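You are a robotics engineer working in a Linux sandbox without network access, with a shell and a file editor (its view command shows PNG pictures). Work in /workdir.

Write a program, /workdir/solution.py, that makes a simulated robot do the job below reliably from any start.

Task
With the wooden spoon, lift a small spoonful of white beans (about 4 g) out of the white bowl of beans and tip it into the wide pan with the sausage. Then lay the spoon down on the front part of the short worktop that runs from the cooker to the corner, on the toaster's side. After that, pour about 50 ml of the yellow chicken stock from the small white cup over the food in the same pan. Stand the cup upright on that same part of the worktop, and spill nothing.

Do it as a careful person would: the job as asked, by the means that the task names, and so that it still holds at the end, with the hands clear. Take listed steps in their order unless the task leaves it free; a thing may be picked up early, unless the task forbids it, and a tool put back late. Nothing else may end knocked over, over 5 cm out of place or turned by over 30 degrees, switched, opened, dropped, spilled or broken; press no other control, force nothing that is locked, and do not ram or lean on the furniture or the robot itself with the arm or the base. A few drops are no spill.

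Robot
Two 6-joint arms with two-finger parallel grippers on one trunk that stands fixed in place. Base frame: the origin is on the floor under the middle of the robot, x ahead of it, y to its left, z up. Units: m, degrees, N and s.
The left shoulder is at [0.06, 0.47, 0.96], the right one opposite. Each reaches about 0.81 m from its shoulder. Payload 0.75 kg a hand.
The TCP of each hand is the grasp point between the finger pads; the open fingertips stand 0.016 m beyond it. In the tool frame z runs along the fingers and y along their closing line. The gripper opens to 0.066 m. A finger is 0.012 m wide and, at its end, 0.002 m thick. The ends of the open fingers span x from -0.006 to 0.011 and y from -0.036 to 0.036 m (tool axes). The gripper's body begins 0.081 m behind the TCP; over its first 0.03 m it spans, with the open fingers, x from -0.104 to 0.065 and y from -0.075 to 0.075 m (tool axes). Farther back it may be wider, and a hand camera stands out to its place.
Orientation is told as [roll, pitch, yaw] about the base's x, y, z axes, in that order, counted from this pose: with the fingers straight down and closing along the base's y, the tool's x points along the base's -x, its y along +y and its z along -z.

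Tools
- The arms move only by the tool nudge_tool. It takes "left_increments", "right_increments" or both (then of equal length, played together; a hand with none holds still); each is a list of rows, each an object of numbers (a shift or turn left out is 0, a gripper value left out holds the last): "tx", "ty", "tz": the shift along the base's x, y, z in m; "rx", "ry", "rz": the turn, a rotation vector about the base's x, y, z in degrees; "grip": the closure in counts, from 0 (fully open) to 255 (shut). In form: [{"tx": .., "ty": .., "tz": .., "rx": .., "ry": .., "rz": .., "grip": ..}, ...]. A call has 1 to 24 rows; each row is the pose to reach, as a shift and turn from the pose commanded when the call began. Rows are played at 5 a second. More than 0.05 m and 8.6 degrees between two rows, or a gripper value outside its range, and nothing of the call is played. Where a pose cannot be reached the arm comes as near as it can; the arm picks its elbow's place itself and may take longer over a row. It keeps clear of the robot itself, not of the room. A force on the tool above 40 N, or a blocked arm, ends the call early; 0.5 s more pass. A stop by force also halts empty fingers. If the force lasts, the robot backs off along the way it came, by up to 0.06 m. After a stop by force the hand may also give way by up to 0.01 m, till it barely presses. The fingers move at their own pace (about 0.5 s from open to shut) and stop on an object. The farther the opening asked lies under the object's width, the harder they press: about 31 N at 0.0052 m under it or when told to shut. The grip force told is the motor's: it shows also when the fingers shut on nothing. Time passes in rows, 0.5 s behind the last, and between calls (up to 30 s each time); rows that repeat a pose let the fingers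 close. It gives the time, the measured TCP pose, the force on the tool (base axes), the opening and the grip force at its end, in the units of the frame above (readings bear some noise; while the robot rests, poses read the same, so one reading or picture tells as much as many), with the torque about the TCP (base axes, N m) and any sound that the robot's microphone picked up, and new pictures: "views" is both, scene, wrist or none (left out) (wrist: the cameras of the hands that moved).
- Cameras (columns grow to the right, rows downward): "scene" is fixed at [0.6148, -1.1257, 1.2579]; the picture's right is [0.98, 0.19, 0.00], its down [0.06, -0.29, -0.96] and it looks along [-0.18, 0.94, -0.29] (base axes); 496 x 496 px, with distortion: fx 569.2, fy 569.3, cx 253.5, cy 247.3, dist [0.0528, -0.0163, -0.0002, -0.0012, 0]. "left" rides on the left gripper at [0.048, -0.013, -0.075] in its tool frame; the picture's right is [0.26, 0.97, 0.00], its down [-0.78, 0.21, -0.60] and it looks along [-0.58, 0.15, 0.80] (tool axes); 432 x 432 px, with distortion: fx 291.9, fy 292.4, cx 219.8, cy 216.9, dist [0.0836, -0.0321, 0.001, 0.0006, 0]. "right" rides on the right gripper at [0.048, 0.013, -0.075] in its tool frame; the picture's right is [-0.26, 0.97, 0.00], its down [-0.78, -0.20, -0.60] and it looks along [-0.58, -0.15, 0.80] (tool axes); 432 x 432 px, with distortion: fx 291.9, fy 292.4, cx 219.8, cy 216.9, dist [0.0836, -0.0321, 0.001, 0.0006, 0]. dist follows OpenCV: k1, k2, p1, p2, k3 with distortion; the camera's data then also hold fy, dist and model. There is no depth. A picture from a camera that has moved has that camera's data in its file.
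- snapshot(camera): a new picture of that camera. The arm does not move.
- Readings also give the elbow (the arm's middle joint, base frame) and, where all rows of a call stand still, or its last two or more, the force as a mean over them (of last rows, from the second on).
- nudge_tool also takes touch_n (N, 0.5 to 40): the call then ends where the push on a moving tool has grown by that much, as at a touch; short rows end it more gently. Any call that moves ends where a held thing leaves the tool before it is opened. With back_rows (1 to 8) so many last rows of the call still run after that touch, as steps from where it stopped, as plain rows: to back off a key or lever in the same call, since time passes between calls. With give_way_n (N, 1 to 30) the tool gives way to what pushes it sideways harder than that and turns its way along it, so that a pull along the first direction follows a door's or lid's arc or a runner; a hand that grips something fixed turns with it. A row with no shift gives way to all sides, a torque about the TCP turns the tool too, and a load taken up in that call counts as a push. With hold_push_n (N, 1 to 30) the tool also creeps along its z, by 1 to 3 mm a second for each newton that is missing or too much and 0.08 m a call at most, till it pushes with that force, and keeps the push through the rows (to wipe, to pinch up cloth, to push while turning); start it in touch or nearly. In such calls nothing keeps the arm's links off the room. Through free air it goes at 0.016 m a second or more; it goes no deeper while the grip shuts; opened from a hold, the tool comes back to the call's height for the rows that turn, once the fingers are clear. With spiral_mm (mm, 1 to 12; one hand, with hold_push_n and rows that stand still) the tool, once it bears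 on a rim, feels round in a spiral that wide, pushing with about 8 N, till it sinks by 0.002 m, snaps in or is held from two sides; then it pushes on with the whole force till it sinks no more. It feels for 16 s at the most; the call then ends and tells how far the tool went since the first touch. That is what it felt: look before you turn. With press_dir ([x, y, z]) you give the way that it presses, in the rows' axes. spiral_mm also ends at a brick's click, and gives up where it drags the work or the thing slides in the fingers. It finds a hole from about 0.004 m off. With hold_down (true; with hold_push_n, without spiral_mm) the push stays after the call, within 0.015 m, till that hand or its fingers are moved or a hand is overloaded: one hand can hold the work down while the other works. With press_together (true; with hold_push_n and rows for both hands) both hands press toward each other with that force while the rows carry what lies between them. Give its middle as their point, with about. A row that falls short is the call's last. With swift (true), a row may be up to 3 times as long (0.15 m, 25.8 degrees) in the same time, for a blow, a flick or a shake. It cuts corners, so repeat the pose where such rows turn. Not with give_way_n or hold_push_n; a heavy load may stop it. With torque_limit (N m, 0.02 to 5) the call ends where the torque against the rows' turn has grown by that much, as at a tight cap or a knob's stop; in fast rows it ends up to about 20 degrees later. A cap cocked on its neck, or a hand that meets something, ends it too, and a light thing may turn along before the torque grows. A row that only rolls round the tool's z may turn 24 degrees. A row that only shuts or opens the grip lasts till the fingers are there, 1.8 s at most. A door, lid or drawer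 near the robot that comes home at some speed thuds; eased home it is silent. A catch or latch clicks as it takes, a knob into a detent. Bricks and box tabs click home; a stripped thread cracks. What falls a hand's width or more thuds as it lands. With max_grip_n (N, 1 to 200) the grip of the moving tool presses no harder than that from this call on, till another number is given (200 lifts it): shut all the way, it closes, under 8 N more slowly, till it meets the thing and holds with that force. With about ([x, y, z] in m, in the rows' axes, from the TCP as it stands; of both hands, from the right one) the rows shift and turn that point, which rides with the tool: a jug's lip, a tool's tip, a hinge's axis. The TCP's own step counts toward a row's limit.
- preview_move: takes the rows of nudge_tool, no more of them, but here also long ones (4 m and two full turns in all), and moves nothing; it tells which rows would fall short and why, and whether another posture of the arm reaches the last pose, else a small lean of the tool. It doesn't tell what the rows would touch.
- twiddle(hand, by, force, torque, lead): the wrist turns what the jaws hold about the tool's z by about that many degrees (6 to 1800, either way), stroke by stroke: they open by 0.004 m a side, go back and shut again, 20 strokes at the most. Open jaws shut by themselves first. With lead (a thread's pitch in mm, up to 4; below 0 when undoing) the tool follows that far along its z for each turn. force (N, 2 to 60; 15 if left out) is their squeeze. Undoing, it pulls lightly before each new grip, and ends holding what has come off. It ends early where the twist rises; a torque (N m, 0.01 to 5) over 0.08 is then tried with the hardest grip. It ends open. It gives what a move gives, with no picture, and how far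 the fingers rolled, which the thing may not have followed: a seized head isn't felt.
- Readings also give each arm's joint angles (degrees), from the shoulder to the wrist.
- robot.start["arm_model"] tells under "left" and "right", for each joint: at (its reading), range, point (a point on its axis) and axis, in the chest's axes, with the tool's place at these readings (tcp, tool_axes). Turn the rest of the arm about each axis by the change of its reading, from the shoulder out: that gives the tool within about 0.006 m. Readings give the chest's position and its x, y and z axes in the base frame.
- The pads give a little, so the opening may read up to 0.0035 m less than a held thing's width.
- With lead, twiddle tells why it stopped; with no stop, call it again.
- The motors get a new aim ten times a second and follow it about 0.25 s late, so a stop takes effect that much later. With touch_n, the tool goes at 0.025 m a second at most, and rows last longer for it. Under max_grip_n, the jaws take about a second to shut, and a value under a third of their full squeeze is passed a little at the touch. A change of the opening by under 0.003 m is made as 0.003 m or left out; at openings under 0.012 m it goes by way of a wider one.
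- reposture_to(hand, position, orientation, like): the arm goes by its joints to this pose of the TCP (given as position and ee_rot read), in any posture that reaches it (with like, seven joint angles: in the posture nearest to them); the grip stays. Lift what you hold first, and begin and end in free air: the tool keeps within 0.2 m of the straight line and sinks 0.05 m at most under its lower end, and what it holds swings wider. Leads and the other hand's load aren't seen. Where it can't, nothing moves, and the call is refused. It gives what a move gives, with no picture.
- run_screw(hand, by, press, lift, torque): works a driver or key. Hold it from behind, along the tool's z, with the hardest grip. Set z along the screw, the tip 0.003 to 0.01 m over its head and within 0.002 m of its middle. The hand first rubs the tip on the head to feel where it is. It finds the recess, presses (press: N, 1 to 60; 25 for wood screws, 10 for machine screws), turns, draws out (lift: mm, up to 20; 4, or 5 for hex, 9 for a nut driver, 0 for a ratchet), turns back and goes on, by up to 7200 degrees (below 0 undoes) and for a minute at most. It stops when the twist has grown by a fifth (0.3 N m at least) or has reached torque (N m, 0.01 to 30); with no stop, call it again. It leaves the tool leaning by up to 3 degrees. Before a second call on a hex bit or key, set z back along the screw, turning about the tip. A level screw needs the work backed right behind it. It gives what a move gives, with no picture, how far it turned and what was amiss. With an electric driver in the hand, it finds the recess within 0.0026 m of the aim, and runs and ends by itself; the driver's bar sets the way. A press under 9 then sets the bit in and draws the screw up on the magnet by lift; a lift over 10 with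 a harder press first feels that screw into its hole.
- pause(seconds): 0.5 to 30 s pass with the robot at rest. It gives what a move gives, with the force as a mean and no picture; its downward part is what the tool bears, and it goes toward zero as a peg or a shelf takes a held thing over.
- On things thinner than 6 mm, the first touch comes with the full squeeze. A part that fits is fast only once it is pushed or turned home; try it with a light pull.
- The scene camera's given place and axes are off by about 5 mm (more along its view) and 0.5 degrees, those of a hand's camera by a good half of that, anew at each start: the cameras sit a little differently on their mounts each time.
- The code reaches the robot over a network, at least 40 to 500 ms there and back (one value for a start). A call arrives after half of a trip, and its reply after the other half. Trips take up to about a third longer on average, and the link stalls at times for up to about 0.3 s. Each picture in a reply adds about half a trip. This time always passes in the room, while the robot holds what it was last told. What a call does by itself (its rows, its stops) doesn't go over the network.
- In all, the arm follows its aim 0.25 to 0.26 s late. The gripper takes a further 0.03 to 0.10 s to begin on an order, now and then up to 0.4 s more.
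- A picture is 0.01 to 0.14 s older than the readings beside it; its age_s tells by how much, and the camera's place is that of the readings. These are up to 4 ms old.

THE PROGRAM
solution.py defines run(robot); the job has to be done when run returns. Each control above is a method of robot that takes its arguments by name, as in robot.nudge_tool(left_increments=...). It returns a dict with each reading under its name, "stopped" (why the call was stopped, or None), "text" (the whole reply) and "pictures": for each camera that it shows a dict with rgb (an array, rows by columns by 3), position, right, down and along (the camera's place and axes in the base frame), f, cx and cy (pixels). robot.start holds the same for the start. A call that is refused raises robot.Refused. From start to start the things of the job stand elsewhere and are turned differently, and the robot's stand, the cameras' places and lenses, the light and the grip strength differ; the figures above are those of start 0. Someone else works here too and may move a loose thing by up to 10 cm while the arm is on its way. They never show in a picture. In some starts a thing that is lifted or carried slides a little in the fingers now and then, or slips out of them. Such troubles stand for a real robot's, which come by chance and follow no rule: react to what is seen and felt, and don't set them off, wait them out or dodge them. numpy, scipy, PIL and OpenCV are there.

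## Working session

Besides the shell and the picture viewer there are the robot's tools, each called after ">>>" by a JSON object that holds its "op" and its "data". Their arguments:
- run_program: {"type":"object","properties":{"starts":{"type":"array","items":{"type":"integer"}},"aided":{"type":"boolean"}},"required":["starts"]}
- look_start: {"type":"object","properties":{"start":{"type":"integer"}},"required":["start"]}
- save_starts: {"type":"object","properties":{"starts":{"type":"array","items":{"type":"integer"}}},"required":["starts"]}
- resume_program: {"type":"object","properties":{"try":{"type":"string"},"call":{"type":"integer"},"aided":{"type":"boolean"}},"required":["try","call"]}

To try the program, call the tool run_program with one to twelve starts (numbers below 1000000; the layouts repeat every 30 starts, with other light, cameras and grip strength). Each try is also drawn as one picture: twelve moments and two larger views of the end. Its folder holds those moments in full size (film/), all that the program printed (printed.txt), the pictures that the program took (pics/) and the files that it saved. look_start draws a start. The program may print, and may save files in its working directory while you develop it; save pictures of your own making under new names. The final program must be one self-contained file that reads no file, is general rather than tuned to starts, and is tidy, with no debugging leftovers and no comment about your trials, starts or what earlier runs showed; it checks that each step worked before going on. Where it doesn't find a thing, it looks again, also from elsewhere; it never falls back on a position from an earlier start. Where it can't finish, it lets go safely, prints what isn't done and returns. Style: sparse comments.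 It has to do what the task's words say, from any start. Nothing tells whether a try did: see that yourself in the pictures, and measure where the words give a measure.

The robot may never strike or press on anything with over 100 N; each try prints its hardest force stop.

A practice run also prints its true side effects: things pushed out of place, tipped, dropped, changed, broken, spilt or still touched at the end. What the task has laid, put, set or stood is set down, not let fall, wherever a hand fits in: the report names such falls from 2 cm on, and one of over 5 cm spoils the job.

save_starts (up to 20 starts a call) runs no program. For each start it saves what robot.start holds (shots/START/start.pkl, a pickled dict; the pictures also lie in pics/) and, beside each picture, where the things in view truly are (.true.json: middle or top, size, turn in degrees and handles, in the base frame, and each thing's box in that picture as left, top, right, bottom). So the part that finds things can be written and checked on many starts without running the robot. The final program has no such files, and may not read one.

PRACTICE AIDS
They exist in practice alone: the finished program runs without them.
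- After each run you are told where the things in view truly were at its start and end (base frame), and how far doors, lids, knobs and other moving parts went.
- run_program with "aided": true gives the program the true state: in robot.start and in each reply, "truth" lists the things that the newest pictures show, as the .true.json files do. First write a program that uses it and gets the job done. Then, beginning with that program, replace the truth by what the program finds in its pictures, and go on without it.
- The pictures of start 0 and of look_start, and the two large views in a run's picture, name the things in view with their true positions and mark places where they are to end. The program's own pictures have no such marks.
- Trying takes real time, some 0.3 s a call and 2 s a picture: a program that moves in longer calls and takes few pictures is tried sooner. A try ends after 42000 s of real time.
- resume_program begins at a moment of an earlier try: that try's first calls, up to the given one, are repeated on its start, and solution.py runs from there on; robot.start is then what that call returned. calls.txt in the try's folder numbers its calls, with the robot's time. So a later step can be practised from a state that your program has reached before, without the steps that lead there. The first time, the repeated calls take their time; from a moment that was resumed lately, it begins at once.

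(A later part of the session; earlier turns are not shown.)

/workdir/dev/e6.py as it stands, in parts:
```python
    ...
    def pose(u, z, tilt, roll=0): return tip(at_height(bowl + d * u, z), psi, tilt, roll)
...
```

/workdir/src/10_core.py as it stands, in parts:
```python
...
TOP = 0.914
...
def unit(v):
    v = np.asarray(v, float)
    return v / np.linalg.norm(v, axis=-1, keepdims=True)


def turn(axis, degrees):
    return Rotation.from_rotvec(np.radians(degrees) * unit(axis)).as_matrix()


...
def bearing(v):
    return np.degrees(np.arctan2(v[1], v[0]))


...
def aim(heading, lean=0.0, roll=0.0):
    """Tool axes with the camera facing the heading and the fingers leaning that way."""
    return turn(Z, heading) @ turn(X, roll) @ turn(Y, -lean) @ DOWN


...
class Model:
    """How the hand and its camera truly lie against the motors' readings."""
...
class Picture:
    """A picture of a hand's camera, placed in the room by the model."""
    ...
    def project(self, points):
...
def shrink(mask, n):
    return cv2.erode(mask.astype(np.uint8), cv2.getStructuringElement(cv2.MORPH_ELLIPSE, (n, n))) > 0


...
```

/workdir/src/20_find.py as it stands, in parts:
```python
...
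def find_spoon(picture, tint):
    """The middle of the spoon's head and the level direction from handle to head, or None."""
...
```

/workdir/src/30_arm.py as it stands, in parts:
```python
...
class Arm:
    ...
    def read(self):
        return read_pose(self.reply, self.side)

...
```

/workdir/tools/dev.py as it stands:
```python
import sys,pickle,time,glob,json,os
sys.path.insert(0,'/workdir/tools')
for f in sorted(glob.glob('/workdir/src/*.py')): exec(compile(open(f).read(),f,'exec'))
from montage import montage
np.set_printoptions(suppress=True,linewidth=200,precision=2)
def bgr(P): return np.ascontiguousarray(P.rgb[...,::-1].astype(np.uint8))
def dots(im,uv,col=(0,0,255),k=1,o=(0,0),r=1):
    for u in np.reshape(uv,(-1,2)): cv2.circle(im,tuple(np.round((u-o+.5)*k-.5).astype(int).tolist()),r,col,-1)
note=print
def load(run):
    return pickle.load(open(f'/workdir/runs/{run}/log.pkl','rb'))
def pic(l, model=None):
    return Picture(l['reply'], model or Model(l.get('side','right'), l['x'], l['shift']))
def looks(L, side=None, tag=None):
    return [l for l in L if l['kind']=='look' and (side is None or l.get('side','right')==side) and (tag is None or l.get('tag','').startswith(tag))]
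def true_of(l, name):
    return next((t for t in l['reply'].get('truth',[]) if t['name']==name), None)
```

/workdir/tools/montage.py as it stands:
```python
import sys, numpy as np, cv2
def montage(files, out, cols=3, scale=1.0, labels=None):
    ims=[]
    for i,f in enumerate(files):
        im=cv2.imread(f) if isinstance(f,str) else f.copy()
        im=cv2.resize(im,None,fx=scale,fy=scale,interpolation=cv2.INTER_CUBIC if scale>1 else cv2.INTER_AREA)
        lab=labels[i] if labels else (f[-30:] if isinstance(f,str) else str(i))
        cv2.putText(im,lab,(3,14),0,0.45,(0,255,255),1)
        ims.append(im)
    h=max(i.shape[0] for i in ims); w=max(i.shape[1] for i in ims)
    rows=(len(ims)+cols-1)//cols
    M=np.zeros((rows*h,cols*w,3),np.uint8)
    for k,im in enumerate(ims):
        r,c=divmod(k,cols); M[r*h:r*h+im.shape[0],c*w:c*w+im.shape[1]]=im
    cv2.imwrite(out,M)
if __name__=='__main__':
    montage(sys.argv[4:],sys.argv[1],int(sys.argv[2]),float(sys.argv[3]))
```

>>> {"op": "run_program", "data": {"starts": [2,3,7,4], "aided": true}}

```text
start 2: the program ran to its end; ended at 264 s after 120 calls; force stops 0; side effects: spilled 4 ml or g; wooden spoon is still touched; something was spilt; picture: runs/010_start2/film.png
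truly, at the start (base frame, m): wooden spoon middle [0.352, -0.352, 0.92], turned 93.0 degrees; bean bowl middle [0.478, -0.553, 0.95], turned -88.0 degrees; saute pan middle [0.405, 0.054, 0.967], turned -154.0 degrees; short worktop top [0.47, -0.39, 0.914], turned -90.0 degrees; small white cup middle [0.493, -0.28, 0.95], turned -60.0 degrees; phone middle [0.375, 0.695, 0.918], turned -72.0 degrees; toaster cancel button middle [0.595, -0.468, 0.952], slid to -0.0 (shut 0.0, open 0.002); saucepan middle [0.626, 0.52, 0.992], turned 142.0 degrees; salt pig middle [0.651, -0.249, 0.973], turned -108.0 degrees; toaster browning dial middle [0.583, -0.527, 0.952], turned to 100.0 degrees (shut 0.0, open 250.0)
truly, at the end (base frame, m): wooden spoon middle [0.474, -0.685, 1.057], turned 88.0 degrees; bean bowl middle [0.477, -0.556, 0.95], turned -90.0 degrees; saute pan middle [0.405, 0.054, 0.967], turned -154.0 degrees; short worktop top [0.47, -0.39, 0.914], turned -90.0 degrees; small white cup middle [0.493, -0.28, 0.95], turned -60.0 degrees; toaster browning dial middle [0.583, -0.527, 0.952], turned to 100.0 degrees (shut 0.0, open 250.0); toaster cancel button middle [0.595, -0.468, 0.952], slid to -0.0 (shut 0.0, open 0.002); toaster lever middle [0.696, -0.512, 1.04], slid to -0.0 (shut 0.0, open 0.076); toaster middle [0.727, -0.517, 1.009], turned -98.0 degrees; cube pepper shaker middle [0.68, -0.372, 0.933], turned -81.0 degrees; gadget drawer middle [0.521, -0.368, 0.786], slid to 0.0 (shut 0.0, open 0.38); cube salt shaker middle [0.676, -0.333, 0.933], turned -86.0 degrees
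truly, parts that move: toaster cancel button slides from 0 (shut) to 2 (open) mm: -0 at the start, -0 to -0 on the way, -0 at the end; toaster browning dial turns from 0 (shut) to 250 (open) degrees: 100 at the start, 100 to 100 on the way, 100 at the end; gadget drawer slides from 0 (shut) to 380 (open) mm: 0 at the start, 0 to 0 on the way, 0 at the end; toaster lever slides from 0 (shut) to 76 (open) mm: -0 at the start, -0 to -0 on the way, -0 at the end

start 3: the program ran to its end; ended at 246 s after 125 calls; force stops 0; side effects: wooden spoon is still touched; picture: runs/010_start3/film.png
truly, at the start (base frame, m): wooden spoon middle [0.352, -0.352, 0.92], turned 93.0 degrees; bean bowl middle [0.478, -0.44, 0.95], turned -90.0 degrees; saute pan middle [0.405, 0.054, 0.967], turned -154.0 degrees; short worktop top [0.47, -0.39, 0.914], turned -90.0 degrees; small white cup middle [0.525, -0.265, 0.95], turned 1.0 degrees; phone middle [0.375, 0.695, 0.918], turned -72.0 degrees; toaster cancel button middle [0.595, -0.468, 0.952], slid to -0.0 (shut 0.0, open 0.002); saucepan middle [0.626, 0.52, 0.992], turned 142.0 degrees; toaster browning dial middle [0.583, -0.527, 0.952], turned to 100.0 degrees (shut 0.0, open 250.0)
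truly, at the end (base frame, m): wooden spoon middle [0.478, -0.599, 1.063], turned 91.0 degrees; bean bowl middle [0.485, -0.445, 0.95], turned -90.0 degrees; saute pan middle [0.405, 0.054, 0.967], turned -154.0 degrees; short worktop top [0.47, -0.39, 0.914], turned -90.0 degrees; small white cup middle [0.525, -0.265, 0.95], turned 1.0 degrees; toaster browning dial middle [0.583, -0.527, 0.952], turned to 100.0 degrees (shut 0.0, open 250.0); toaster cancel button middle [0.595, -0.468, 0.952], slid to -0.0 (shut 0.0, open 0.002); toaster lever middle [0.696, -0.512, 1.04], slid to -0.0 (shut 0.0, open 0.076); toaster middle [0.727, -0.517, 1.009], turned -98.0 degrees; gadget drawer middle [0.521, -0.368, 0.786], slid to 0.0 (shut 0.0, open 0.38); cube salt shaker middle [0.676, -0.333, 0.933], turned -86.0 degrees; salt pig middle [0.651, -0.249, 0.973], turned -108.0 degrees; microwave time dial middle [0.54, 0.2, 1.487], turned to 0.0 degrees (shut 0.0, open 240.0); microwave stop button middle [0.548, 0.125, 1.49], slid to -0.0 (shut 0.0, open 0.002); microwave start button middle [0.548, 0.08, 1.49], slid to -0.0 (shut 0.0, open 0.002); toaster cord middle [0.914, -0.544, 0.985]
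truly, parts that move: toaster cancel button slides from 0 (shut) to 2 (open) mm: -0 at the start, -0 to -0 on the way, -0 at the end; toaster browning dial turns from 0 (shut) to 250 (open) degrees: 100 at the start, 100 to 100 on the way, 100 at the end; gadget drawer slides from 0 (shut) to 380 (open) mm: 0 at the start, 0 to 0 on the way, 0 at the end; toaster lever slides from 0 (shut) to 76 (open) mm: -0 at the start, -0 to -0 on the way, -0 at the end; microwave start button slides from 0 (shut) to 2 (open) mm: -0 at the start, -0 to -0 on the way, -0 at the end; microwave stop button slides from 0 (shut) to 2 (open) mm: -0 at the start, -0 to -0 on the way, -0 at the end; microwave time dial turns from 0 (shut) to 240 (open) degrees: 0 at the start, 0 to 0 on the way, 0 at the end

start 7: the program ran to its end; ended at 238 s after 119 calls; force stops 0; side effects: wooden spoon is still touched; picture: runs/010_start7/film.png
truly, at the start (base frame, m): wooden spoon middle [0.336, -0.402, 0.92], turned 96.0 degrees; bean bowl middle [0.48, -0.483, 0.95], turned 100.0 degrees; saute pan middle [0.405, 0.054, 0.967], turned -154.0 degrees; short worktop top [0.47, -0.39, 0.914], turned -90.0 degrees; small white cup middle [0.503, -0.285, 0.95], turned -152.0 degrees; phone middle [0.375, 0.695, 0.918], turned -72.0 degrees; toaster cancel button middle [0.595, -0.468, 0.952], slid to -0.0 (shut 0.0, open 0.002); salt pig middle [0.651, -0.249, 0.973], turned -108.0 degrees; saucepan middle [0.626, 0.52, 0.992], turned 142.0 degrees; toaster browning dial middle [0.583, -0.527, 0.952], turned to 100.0 degrees (shut 0.0, open 250.0)
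truly, at the end (base frame, m): wooden spoon middle [0.483, -0.628, 1.067], turned 90.0 degrees; bean bowl middle [0.48, -0.483, 0.95], turned 100.0 degrees; saute pan middle [0.405, 0.054, 0.967], turned -154.0 degrees; short worktop top [0.47, -0.39, 0.914], turned -90.0 degrees; small white cup middle [0.503, -0.285, 0.95], turned -152.0 degrees; toaster browning dial middle [0.583, -0.527, 0.952], turned to 100.0 degrees (shut 0.0, open 250.0); toaster cancel button middle [0.595, -0.468, 0.952], slid to -0.0 (shut 0.0, open 0.002); toaster lever middle [0.696, -0.512, 1.04], slid to -0.0 (shut 0.0, open 0.076); toaster middle [0.727, -0.517, 1.009], turned -98.0 degrees; salt pig middle [0.651, -0.249, 0.973], turned -108.0 degrees
truly, parts that move: toaster cancel button slides from 0 (shut) to 2 (open) mm: -0 at the start, -0 to -0 on the way, -0 at the end; toaster browning dial turns from 0 (shut) to 250 (open) degrees: 100 at the start, 100 to 100 on the way, 100 at the end; toaster lever slides from 0 (shut) to 76 (open) mm: -0 at the start, -0 to -0 on the way, -0 at the end; gadget drawer slides from 0 (shut) to 380 (open) mm: 0 at the start, 0 to 0 on the way, 0 at the end

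start 4: the program ran to its end; ended at 255 s after 120 calls; force stops 0; side effects: wooden spoon is still touched; picture: runs/010_start4/film.png
truly, at the start (base frame, m): wooden spoon middle [0.352, -0.402, 0.92], turned 93.0 degrees; bean bowl middle [0.478, -0.49, 0.95], turned -90.0 degrees; saute pan middle [0.316, -0.006, 0.967], turned -171.0 degrees; short worktop top [0.47, -0.44, 0.914], turned -90.0 degrees; small white cup middle [0.499, -0.281, 0.95], turned -155.0 degrees; phone middle [0.375, 0.645, 0.918], turned -72.0 degrees; saucepan middle [0.626, 0.47, 0.992], turned 142.0 degrees; toaster cancel button middle [0.595, -0.518, 0.952], slid to -0.0 (shut 0.0, open 0.002)
truly, at the end (base frame, m): wooden spoon middle [0.477, -0.62, 1.032], turned 90.0 degrees; bean bowl middle [0.478, -0.49, 0.95], turned -90.0 degrees; saute pan middle [0.316, -0.006, 0.967], turned -171.0 degrees; short worktop top [0.47, -0.44, 0.914], turned -90.0 degrees; small white cup middle [0.499, -0.281, 0.95], turned -155.0 degrees; toaster browning dial middle [0.583, -0.577, 0.952], turned to 100.0 degrees (shut 0.0, open 250.0); toaster cancel button middle [0.595, -0.518, 0.952], slid to -0.0 (shut 0.0, open 0.002); toaster lever middle [0.696, -0.562, 1.04], slid to -0.0 (shut 0.0, open 0.076); toaster middle [0.727, -0.567, 1.009], turned -98.0 degrees; cube pepper shaker middle [0.68, -0.422, 0.933], turned -81.0 degrees; gadget drawer middle [0.521, -0.418, 0.786], slid to 0.0 (shut 0.0, open 0.38); cube salt shaker middle [0.676, -0.383, 0.933], turned -86.0 degrees; salt pig middle [0.651, -0.299, 0.973], turned -108.0 degrees; microwave time dial middle [0.54, 0.15, 1.487], turned to 0.0 degrees (shut 0.0, open 240.0); toaster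 cord middle [0.913, -0.594, 0.985]
truly, parts that move: toaster cancel button slides from 0 (shut) to 2 (open) mm: -0 at the start, -0 to -0 on the way, -0 at the end; toaster browning dial turns from 0 (shut) to 250 (open) degrees: 100 at the start, 100 to 100 on the way, 100 at the end; gadget drawer slides from 0 (shut) to 380 (open) mm: 0 at the start, 0 to 0 on the way, 0 at the end; toaster lever slides from 0 (shut) to 76 (open) mm: -0 at the start, -0 to -0 on the way, -0 at the end; front right ring knob turns from 0 (shut) to 165 (open) degrees: 0 at the start, 0 to 0 on the way, 0 at the end; microwave time dial turns from 0 (shut) to 240 (open) degrees: 0 at the start, 0 to 0 on the way, 0 at the end
```

```bash
cd /workdir && for s in 2 3 7 4; do echo "== $s"; grep -v '   err' runs/010_start$s/notes.txt | grep -E 'level|stopp|TRUE' | sed 's/\[-\?[0-9.]*, -\?[0-9.]*, -\?[0-9.]*\] dz/dz/' | cut -d' ' -f1-12 | cut -c1-70 | paste - - ; done; cat > view/t6.py <<'E'
exec(open('/workdir/tools/dev.py').read())
ims=[];labs=[]
for s in (2,3,7,4):
    L=load(f'010_start{s}')
    for l in looks(L,'left','count'):
        ims.append(bgr(pic(l))[0:200,110:330]); labs.append(f"{s} D{l['D']*1000:.0f}")
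montage(ims,'view/a.png',5,1.5,labs)
E
python3 view/t6.py
```

```text
== 2
[30] bean level 0.9740000000000001 0.9793675587330284	[30] bean level 0.9550000000000001 0.8274524914018764
[38] TRUE grip 52.7 w 0.0092 dz -9.4 tilt 0 [0.913, 0.928]	[44] TRUE rim 60.1 w 0.0092 dz -9.8 tilt 1 [0.983, 1.0]
[48] TRUE low 65.3 w 0.0143 dz 1.6 tilt 1 [0.983, 1.0]	[50] TRUE regrip 67.2 w 0.0062 dz 1.8 tilt 1 [0.983, 0.999]
[51] TRUE up 68.5 w 0.0062 dz 1.9 tilt 1 [1.032, 1.049]	[59] TRUE scoop 0.013 84.5 w 0.0062 dz 1.7 tilt 1 [0.997,
[61] TRUE station 94.9 w 0.0062 dz 1.0 tilt 0 [1.039, 1.055]	[65] TRUE back 105.8 w 0.0062 dz 3.1 tilt 3 [0.997, 1.026]
[72] TRUE scoop 0.013 122.2 w 0.0062 dz 3.2 tilt 3 [0.992,	[74] TRUE station 132.7 w 0.0062 dz 3.5 tilt 5 [1.029, 1.072]
[78] TRUE back 143.6 w 0.0062 dz 7.7 tilt 15 [0.965, 1.063]	[85] TRUE scoop 0.014 159.9 w 0.0059 dz 11.2 tilt 25 [0.942,
[87] TRUE station 170.3 w 0.0059 dz 13.5 tilt 30 [0.971, 1.15]	[91] TRUE back 181.2 w 0.0059 dz 11.6 tilt 23 [0.949, 1.091]
[98] TRUE scoop 0.018 197.9 w 0.0045 dz 16.8 tilt 22 [0.955,	[100] TRUE station 208.4 w 0.0045 dz 16.9 tilt 20 [1.0, 1.124]
[104] TRUE back 219.3 w 0.0039 dz 21.2 tilt 22 [0.963, 1.096]	[111] TRUE scoop 0.024 236.1 w 0.0039 dz 22.0 tilt 22 [0.96,
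[113] TRUE station 246.5 w 0.0039 dz 21.1 tilt 21 [1.006, 1.131]	[117] TRUE back 257.4 w 0.0034 dz 23.8 tilt 21 [0.967, 1.097]
== 3
[30] bean level 0.9520000000000001 0.970499323078274	[30] bean level 0.9540000000000001 0.8754670649914499
[38] TRUE grip 47.5 w 0.0092 dz -11.6 tilt 6 [0.91, 0.931]	[44] TRUE rim 53.7 w 0.0092 dz -10.6 tilt 6 [0.982, 1.001]
[50] TRUE low 61.0 w 0.0144 dz 4.5 tilt 5 [0.981, 1.002]	[52] TRUE regrip 62.7 w 0.0056 dz 4.9 tilt 5 [0.981, 1.003]
[53] TRUE up 64.0 w 0.0056 dz 4.5 tilt 6 [1.038, 1.062]	[62] TRUE scoop 0.019 80.5 w 0.0056 dz 5.9 tilt 5 [0.997,
[64] TRUE station 89.9 w 0.0052 dz 2.5 tilt 1 [1.035, 1.056]	[68] TRUE back 99.4 w 0.0052 dz 5.9 tilt 1 [1.001, 1.016]
[76] TRUE scoop 0.021 116.4 w 0.0052 dz 6.1 tilt 1 [1.001,	[78] TRUE station 125.6 w 0.0041 dz 7.1 tilt 6 [1.037, 1.069]
[82] TRUE back 135.1 w 0.0022 dz 19.7 tilt 6 [1.005, 1.039]	[89] TRUE scoop 0.013 150.6 w 0.0019 dz 20.4 tilt 6 [1.005,
[91] TRUE station 159.7 w 0.0019 dz 15.5 tilt 8 [1.035, 1.082]	[95] TRUE back 169.3 w 0.0019 dz 19.3 tilt 8 [0.999, 1.041]
[102] TRUE scoop 0.025 185.3 w 0.0007 dz 24.2 tilt 8 [1.005,	[104] TRUE station 194.6 w 0.0004 dz 22.5 tilt 9 [1.038, 1.096]
[108] TRUE back 204.1 w 0.0004 dz 26.3 tilt 9 [1.002, 1.051]	[116] TRUE scoop 0.025 221.1 w 0.0 dz 32.2 tilt 9 [1.01,
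[118] TRUE station 230.2 w 0.0 dz 28.0 tilt 11 [1.04, 1.106]	[122] TRUE back 239.7 w 0.0 dz 32.5 tilt 10 [1.007, 1.063]
== 7
[30] bean level 0.9670000000000001 0.9822868189107313	[30] bean level 0.9550000000000001 0.8797267210802068
[38] TRUE grip 45.2 w 0.0092 dz -11.4 tilt 0 [0.913, 0.928]	[44] TRUE rim 51.5 w 0.0092 dz -11.3 tilt 1 [0.983, 1.0]
[50] TRUE low 57.9 w 0.0142 dz 3.1 tilt 1 [0.983, 1.0]	[52] TRUE regrip 59.5 w 0.0055 dz 3.4 tilt 1 [0.983, 0.999]
[53] TRUE up 60.6 w 0.0055 dz 3.6 tilt 1 [1.038, 1.056]	[62] TRUE scoop 0.015 76.8 w 0.0055 dz 4.1 tilt 1 [0.997,
[64] TRUE station 86.1 w 0.0037 dz 12.6 tilt 1 [1.044, 1.063]	[68] TRUE back 95.8 w 0.0037 dz 13.0 tilt 3 [1.008, 1.026]
[74] TRUE scoop 0.017 110.5 w 0.0031 dz 15.8 tilt 4 [1.007,	[76] TRUE station 120.0 w 0.002 dz 20.3 tilt 4 [1.048, 1.079]
[80] TRUE back 129.7 w 0.002 dz 20.7 tilt 5 [1.009, 1.037]	[86] TRUE scoop 0.016 144.4 w 0.002 dz 21.3 tilt 6 [1.009,
[88] TRUE station 154.0 w 0.002 dz 19.5 tilt 6 [1.041, 1.083]	[92] TRUE back 163.8 w 0.0002 dz 28.9 tilt 7 [1.013, 1.054]
[98] TRUE scoop 0.013 178.4 w 0.0 dz 35.6 tilt 4 [1.02,	[100] TRUE station 187.7 w 0.0 dz 34.5 tilt 5 [1.055, 1.097]
[104] TRUE back 197.3 w 0.0 dz 35.2 tilt 5 [1.02, 1.056]	[110] TRUE scoop 0.017 212.2 w 0.0 dz 35.3 tilt 5 [1.02,
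[112] TRUE station 221.6 w 0.0 dz 34.0 tilt 6 [1.054, 1.098]	[116] TRUE back 231.2 w 0.0 dz 34.8 tilt 6 [1.018, 1.058]
== 4
[30] bean level 0.9490000000000001 0.9770571196289141	[30] bean level 0.9550000000000001 0.86844275151844
[38] TRUE grip 50.1 w 0.0096 dz -11.0 tilt 0 [0.912, 0.928]	[44] TRUE rim 57.1 w 0.0093 dz -9.9 tilt 1 [0.983, 0.999]
[50] TRUE low 64.5 w 0.0145 dz 3.4 tilt 1 [0.983, 0.999]	[52] TRUE regrip 66.4 w 0.0061 dz 3.4 tilt 1 [0.983, 1.0]
[53] TRUE up 67.6 w 0.0061 dz 3.4 tilt 1 [1.037, 1.057]	[61] TRUE scoop 0.020 83.6 w 0.0064 dz 1.8 tilt 8 [0.975,
[63] TRUE station 93.4 w 0.0061 dz -2.3 tilt 9 [1.006, 1.073]	[67] TRUE back 103.7 w 0.0064 dz 1.8 tilt 8 [0.975, 1.037]
[73] TRUE scoop 0.016 119.3 w 0.0061 dz 1.7 tilt 8 [0.972,	[75] TRUE station 129.0 w 0.0061 dz -3.1 tilt 9 [1.008, 1.073]
[79] TRUE back 139.3 w 0.0061 dz 2.1 tilt 8 [0.975, 1.038]	[86] TRUE scoop 0.013 155.8 w 0.0061 dz 1.2 tilt 8 [0.976,
[88] TRUE station 165.5 w 0.0061 dz -2.9 tilt 10 [1.008, 1.076]	[92] TRUE back 175.7 w 0.0061 dz 1.3 tilt 8 [0.976, 1.037]
[98] TRUE scoop 0.016 191.2 w 0.0061 dz 2.5 tilt 8 [0.974,	[100] TRUE station 200.9 w 0.0061 dz -2.3 tilt 9 [1.008, 1.075]
[104] TRUE back 211.1 w 0.0061 dz 1.9 tilt 8 [0.974, 1.036]	[111] TRUE scoop 0.026 228.0 w 0.0061 dz 0.6 tilt 13 [0.961,
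[113] TRUE station 237.8 w 0.0061 dz -3.6 tilt 14 [0.994, 1.088]	[117] TRUE back 248.2 w 0.0061 dz 0.1 tilt 13 [0.961, 1.05]
```

View /workdir/view/a.png

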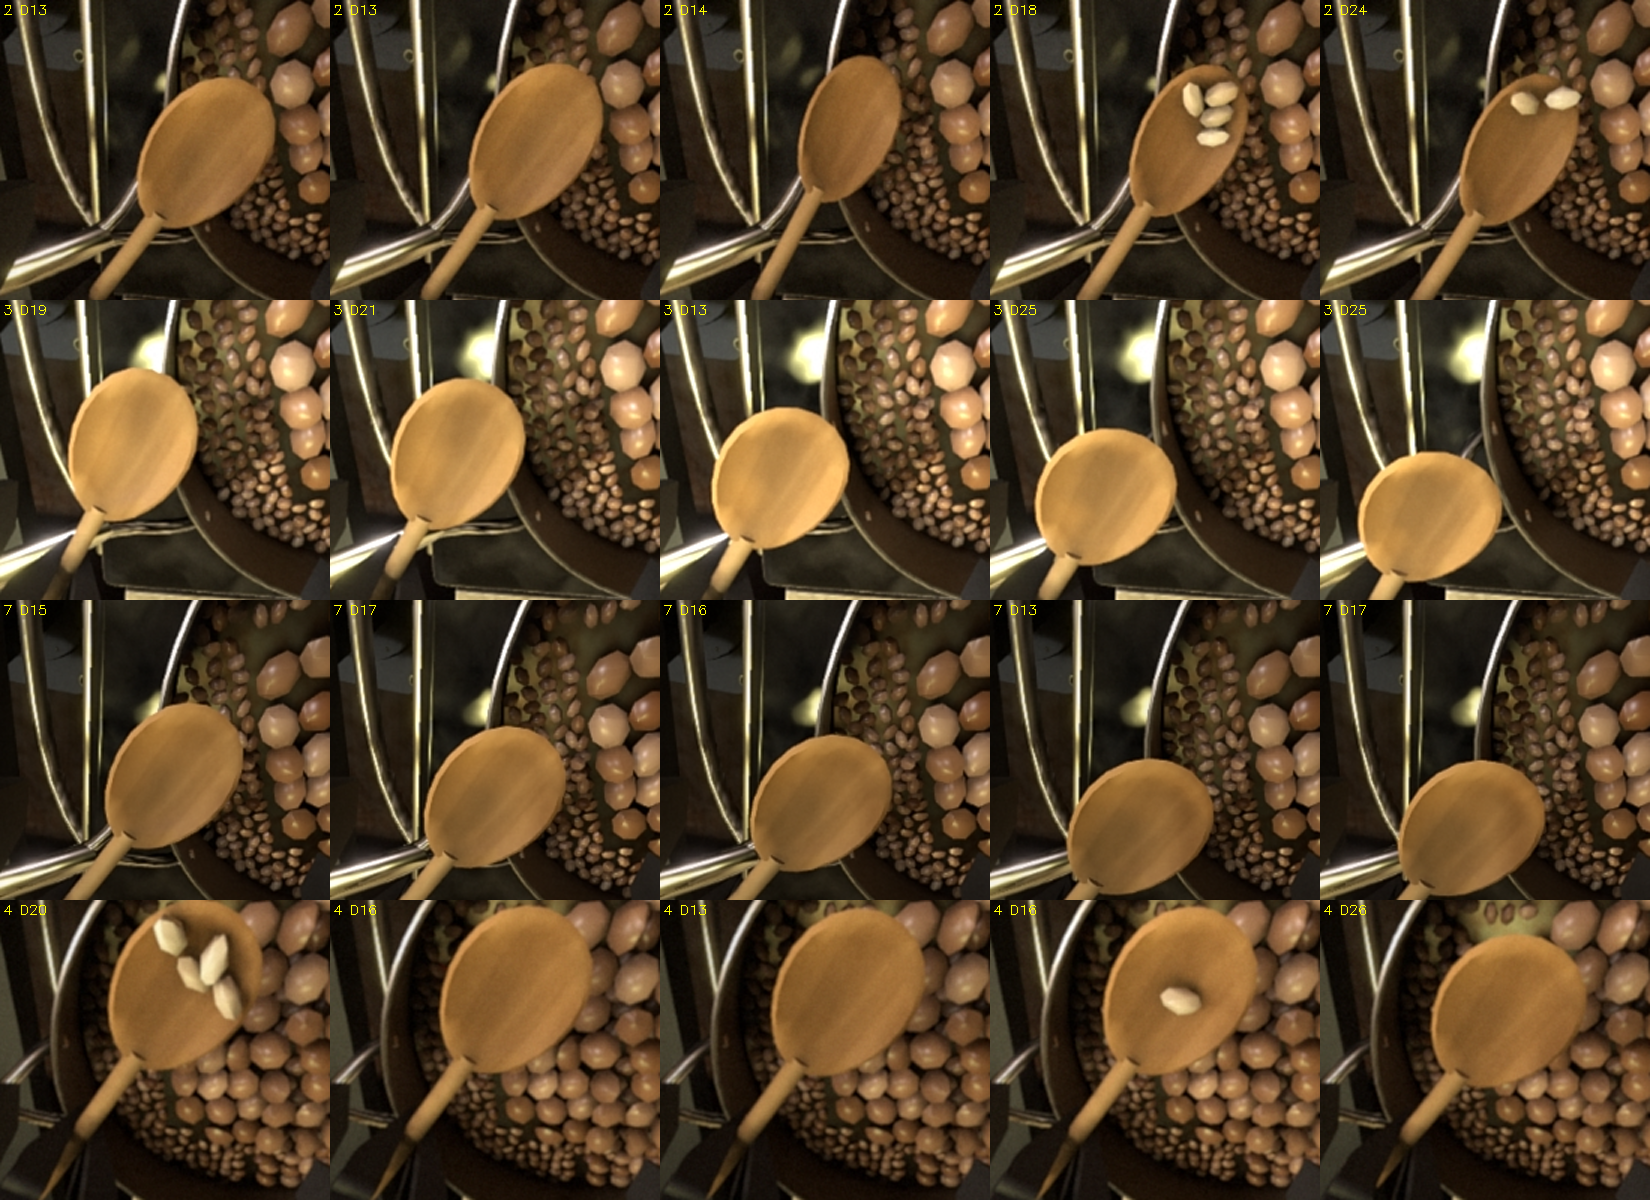

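```bash
cd /workdir
cat > view/t6.py <<'E'
exec(open('/workdir/tools/dev.py').read())
ims=[];labs=[]
for s,ks in ((2,(0,1,2,4)),(3,(0,2,4)),(7,(0,2)),(4,(0,))):
    L=load(f'010_start{s}')
    for k in ks:
        l=looks(L,'right','load')[k]
        ims.append(bgr(pic(l))[:,60:360]); labs.append(f"{s} {k} w{l['reply']['right_width']} t{true_of(l,'wooden spoon')['tilt']}")
montage(ims,'view/a.png',5,1.1,labs)
E
python3 view/t6.py
```

```text
(no output)
```

View /workdir/view/a.png

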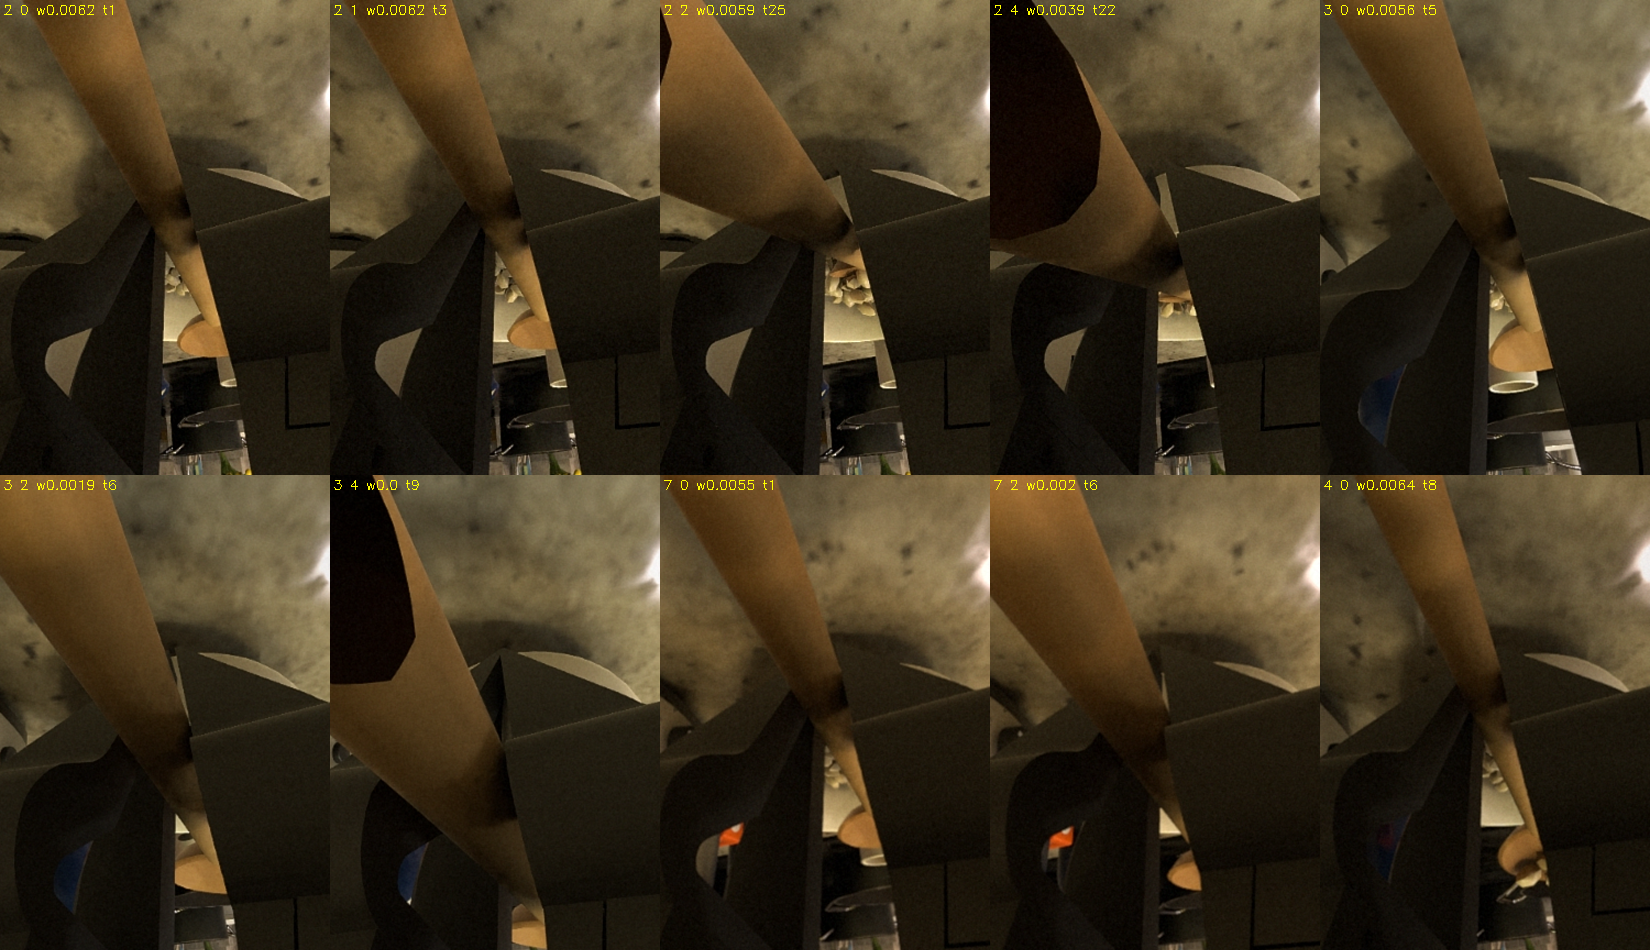

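```bash
cd /workdir && cat > view/t6.py <<'E'
exec(open('/workdir/tools/dev.py').read())
L=load('010_start7')
ls=looks(L,'right')
ims=[bgr(pic(l)) for l in ls[:17]]
montage([ims[k] for k in (1,2,6,7,8,9,10,11,12,13,14,15)],'view/a.png',4,0.95,[ls[k].get('tag') for k in (1,2,6,7,8,9,10,11,12,13,14,15)])
E
python3 view/t6.py
```

```text
(no output)
```

View /workdir/view/a.png

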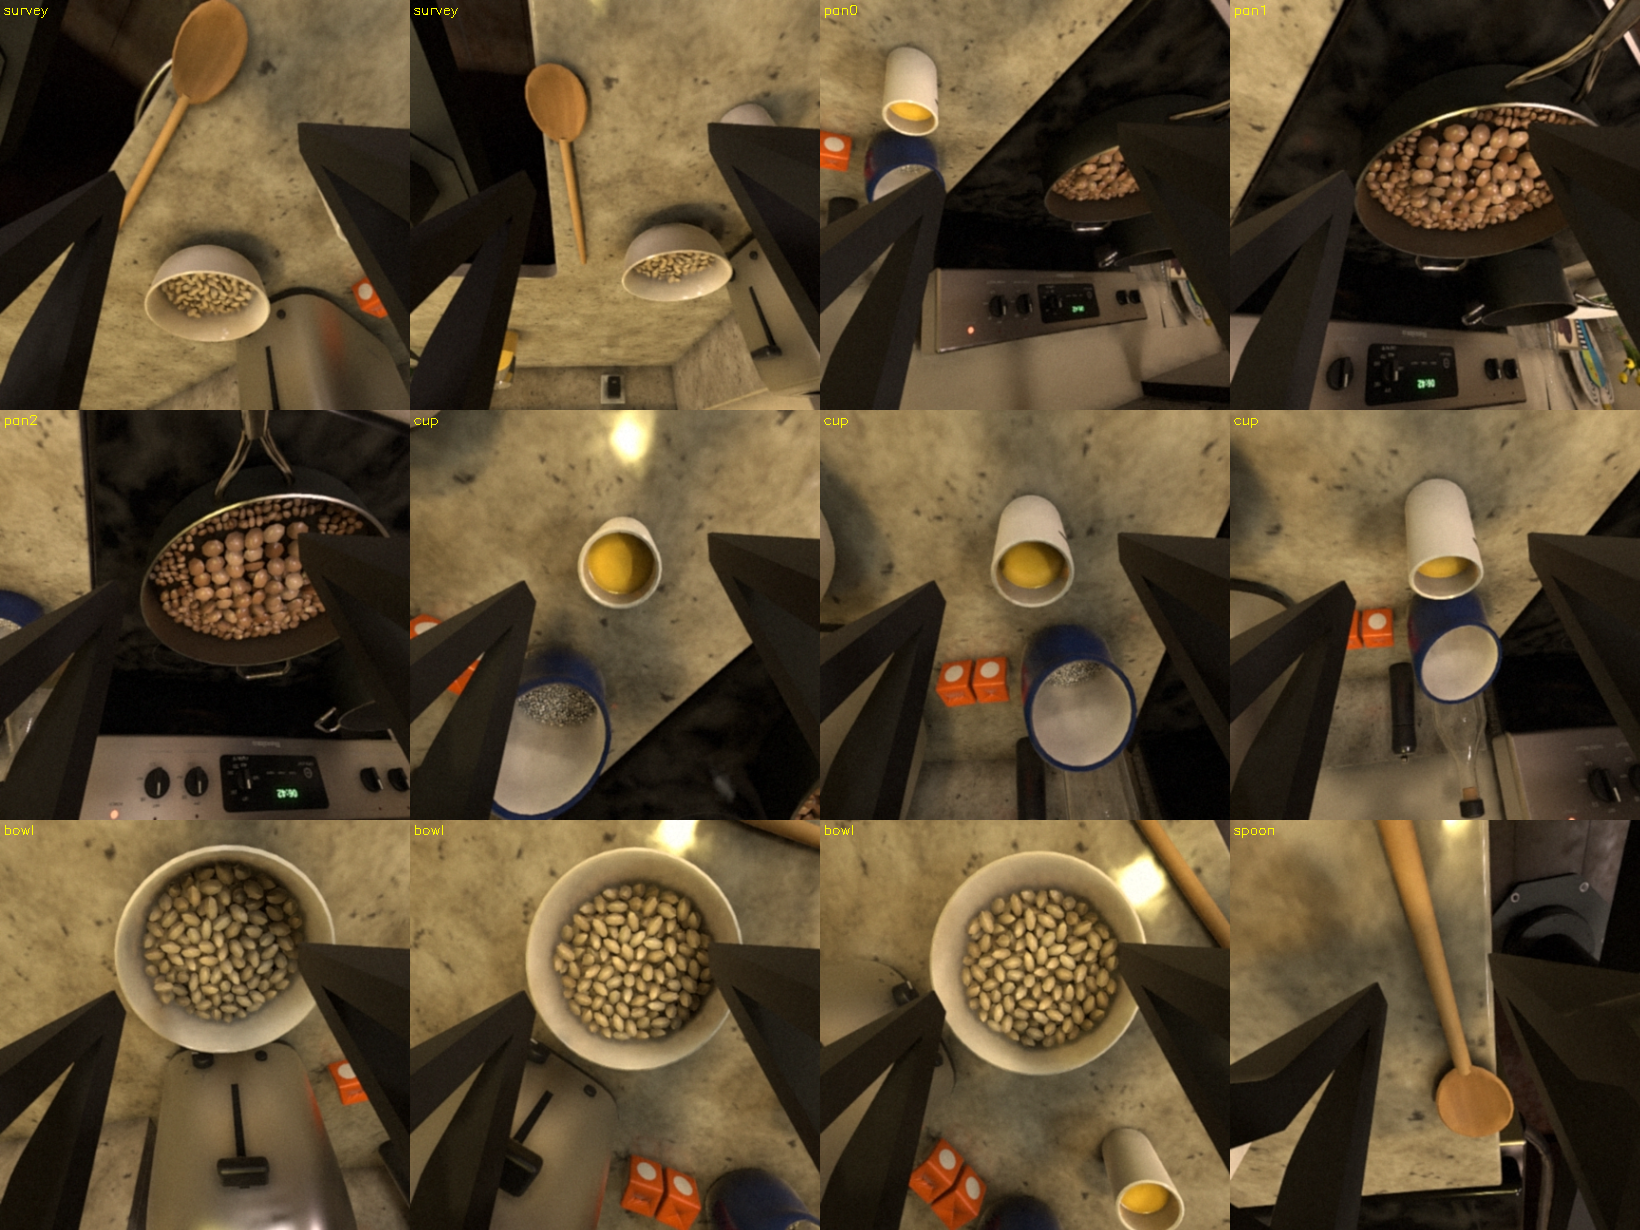

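```bash
cd /workdir && cat > view/t7.py <<'E'
exec(open('/workdir/tools/dev.py').read())
S=np.array([-0.04,-0.08,-0.12,-0.17,-0.23,-0.285])
def outline(P,pose,sh):
    o=np.array([pose[0],pose[1],TOP+sh[10]]); R=turn(Z,pose[2])@turn(X,pose[3])
    s=np.linspace(-0.283,-0.045,60); r=np.interp(s,S[::-1],sh[:6][::-1])
    c=o+np.outer(s,R[:,0]); n=unit(np.cross(c-P.eye,R[:,0]))
    on=[c+n*r[:,None],c-n*r[:,None]]; ah=[on[0]-R[:,0]*1e-4,on[1]+R[:,0]*1e-4]
    t=np.radians(np.linspace(-160,160,60))
    def el(t):
        x=sh[6]*np.cos(t); y=sh[7]*np.sin(t)*(1+sh[11]*np.cos(t))
        return o+np.c_[x,y,sh[8]+x*sh[9]]@R.T
    on.append(el(t)); ah.append(el(t+1e-3))
    return P.project(np.vstack(on)),P.project(np.vstack(ah))
data=[];x0=[]
for s in (2,3,7,4):
    L=load(f'010_start{s}'); ls=looks(L,'right'); m=Model('right',ls[-1]['x'],ls[-1]['shift'])
    tint=Picture(L[0]['reply'],m).tint()
    Ps=[pic(l,m) for l in ls if l.get('tag') in('survey','spoon')]
    h,w=find_spoon(Ps[-1],tint)
    x0+=[h[0],h[1],bearing(w),0]
    data.append([(P,cv2.GaussianBlur(P.rgb[...,0]-np.exp(tint[0])*P.rgb[...,1],(0,0),0.7),shrink(P.rgb.mean(2)>45,5)) for P in Ps if find_spoon(P,tint)])
sh=np.array([.004,.0048,.0052,.006,.006,.006,.037,.026,.005,0,.006,0]); x=np.r_[sh,x0]
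sc=np.r_[[.001]*9,.05,.001,.05,[.001,.001,1,3]*4]
for reach in (5,3,2):
    obs=[]
    for i,D in enumerate(data):
        for P,im,ok in D:
            on,ah=outline(P,x[12+4*i:16+4*i],x[:12]); way=unit(ah-on); nm=np.stack([way[:,1],-way[:,0]],1)
            st=np.arange(-reach,reach+.01,.1); pr=on[:,None]+st[:,None]*nm[:,None]
            sl=np.nan_to_num(np.gradient(map_coordinates(im,[pr[...,1],pr[...,0]],order=3,cval=np.nan),axis=1))*10
            b=np.abs(sl).argmax(1); f=on+st[b,None]*nm
            g=(np.abs(sl).max(1)>3)&(b>0)&(b<len(st)-1)&(map_coordinates(ok.astype(int),[f[:,1],f[:,0]],order=0)>0)
            obs.append((i,P,f,nm,g))
    def res(v): return np.concatenate([((outline(P,v[12+4*i:16+4*i],v[:12])[0]-f)*nm).sum(1)[g] for i,P,f,nm,g in obs])
    r=least_squares(res,x,x_scale=sc,loss='soft_l1',f_scale=.5); x=r.x
    print(x[:12]*1000,x[12:].reshape(-1,4)[:,3],np.median(np.abs(r.fun)),len(r.fun))
ims=[]
for i,P,f,nm,g in obs:
    on=outline(P,x[12+4*i:16+4*i],x[:12])[0]; c=on[120:].mean(0).astype(int); o=np.clip(c-60,0,312)
    im=cv2.resize(bgr(P)[o[1]:o[1]+120,o[0]:o[0]+120],None,fx=3,fy=3,interpolation=cv2.INTER_CUBIC); dots(im,on,(0,0,255),3,o); ims.append(im)
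montage(ims[:8],'view/a.png',4)
E
python3 view/t7.py
```

```text
[  5.23   5.31   5.73   6.23   5.71   5.03  37.66  25.9    3.36   4.09   8.27 112.19] [ 0.21  5.18  0.78 -0.88] 0.35475141661047704 2270
[  5.23   5.33   5.72   6.23   5.71   5.02  37.88  25.85   3.53   4.1    8.08 115.78] [ 0.77  5.24  0.33 -1.07] 0.3486572631034379 2242
[  5.21   5.3    5.74   6.27   5.7    5.02  37.88  25.85   3.51   4.22   8.12 117.49] [ 0.6   5.36  0.5  -0.96] 0.3431700879763604 2227/workdir/src/10_core.py:29: RuntimeWarning: invalid value encountered in divide
  return v / np.linalg.norm(v, axis=-1, keepdims=True)
```

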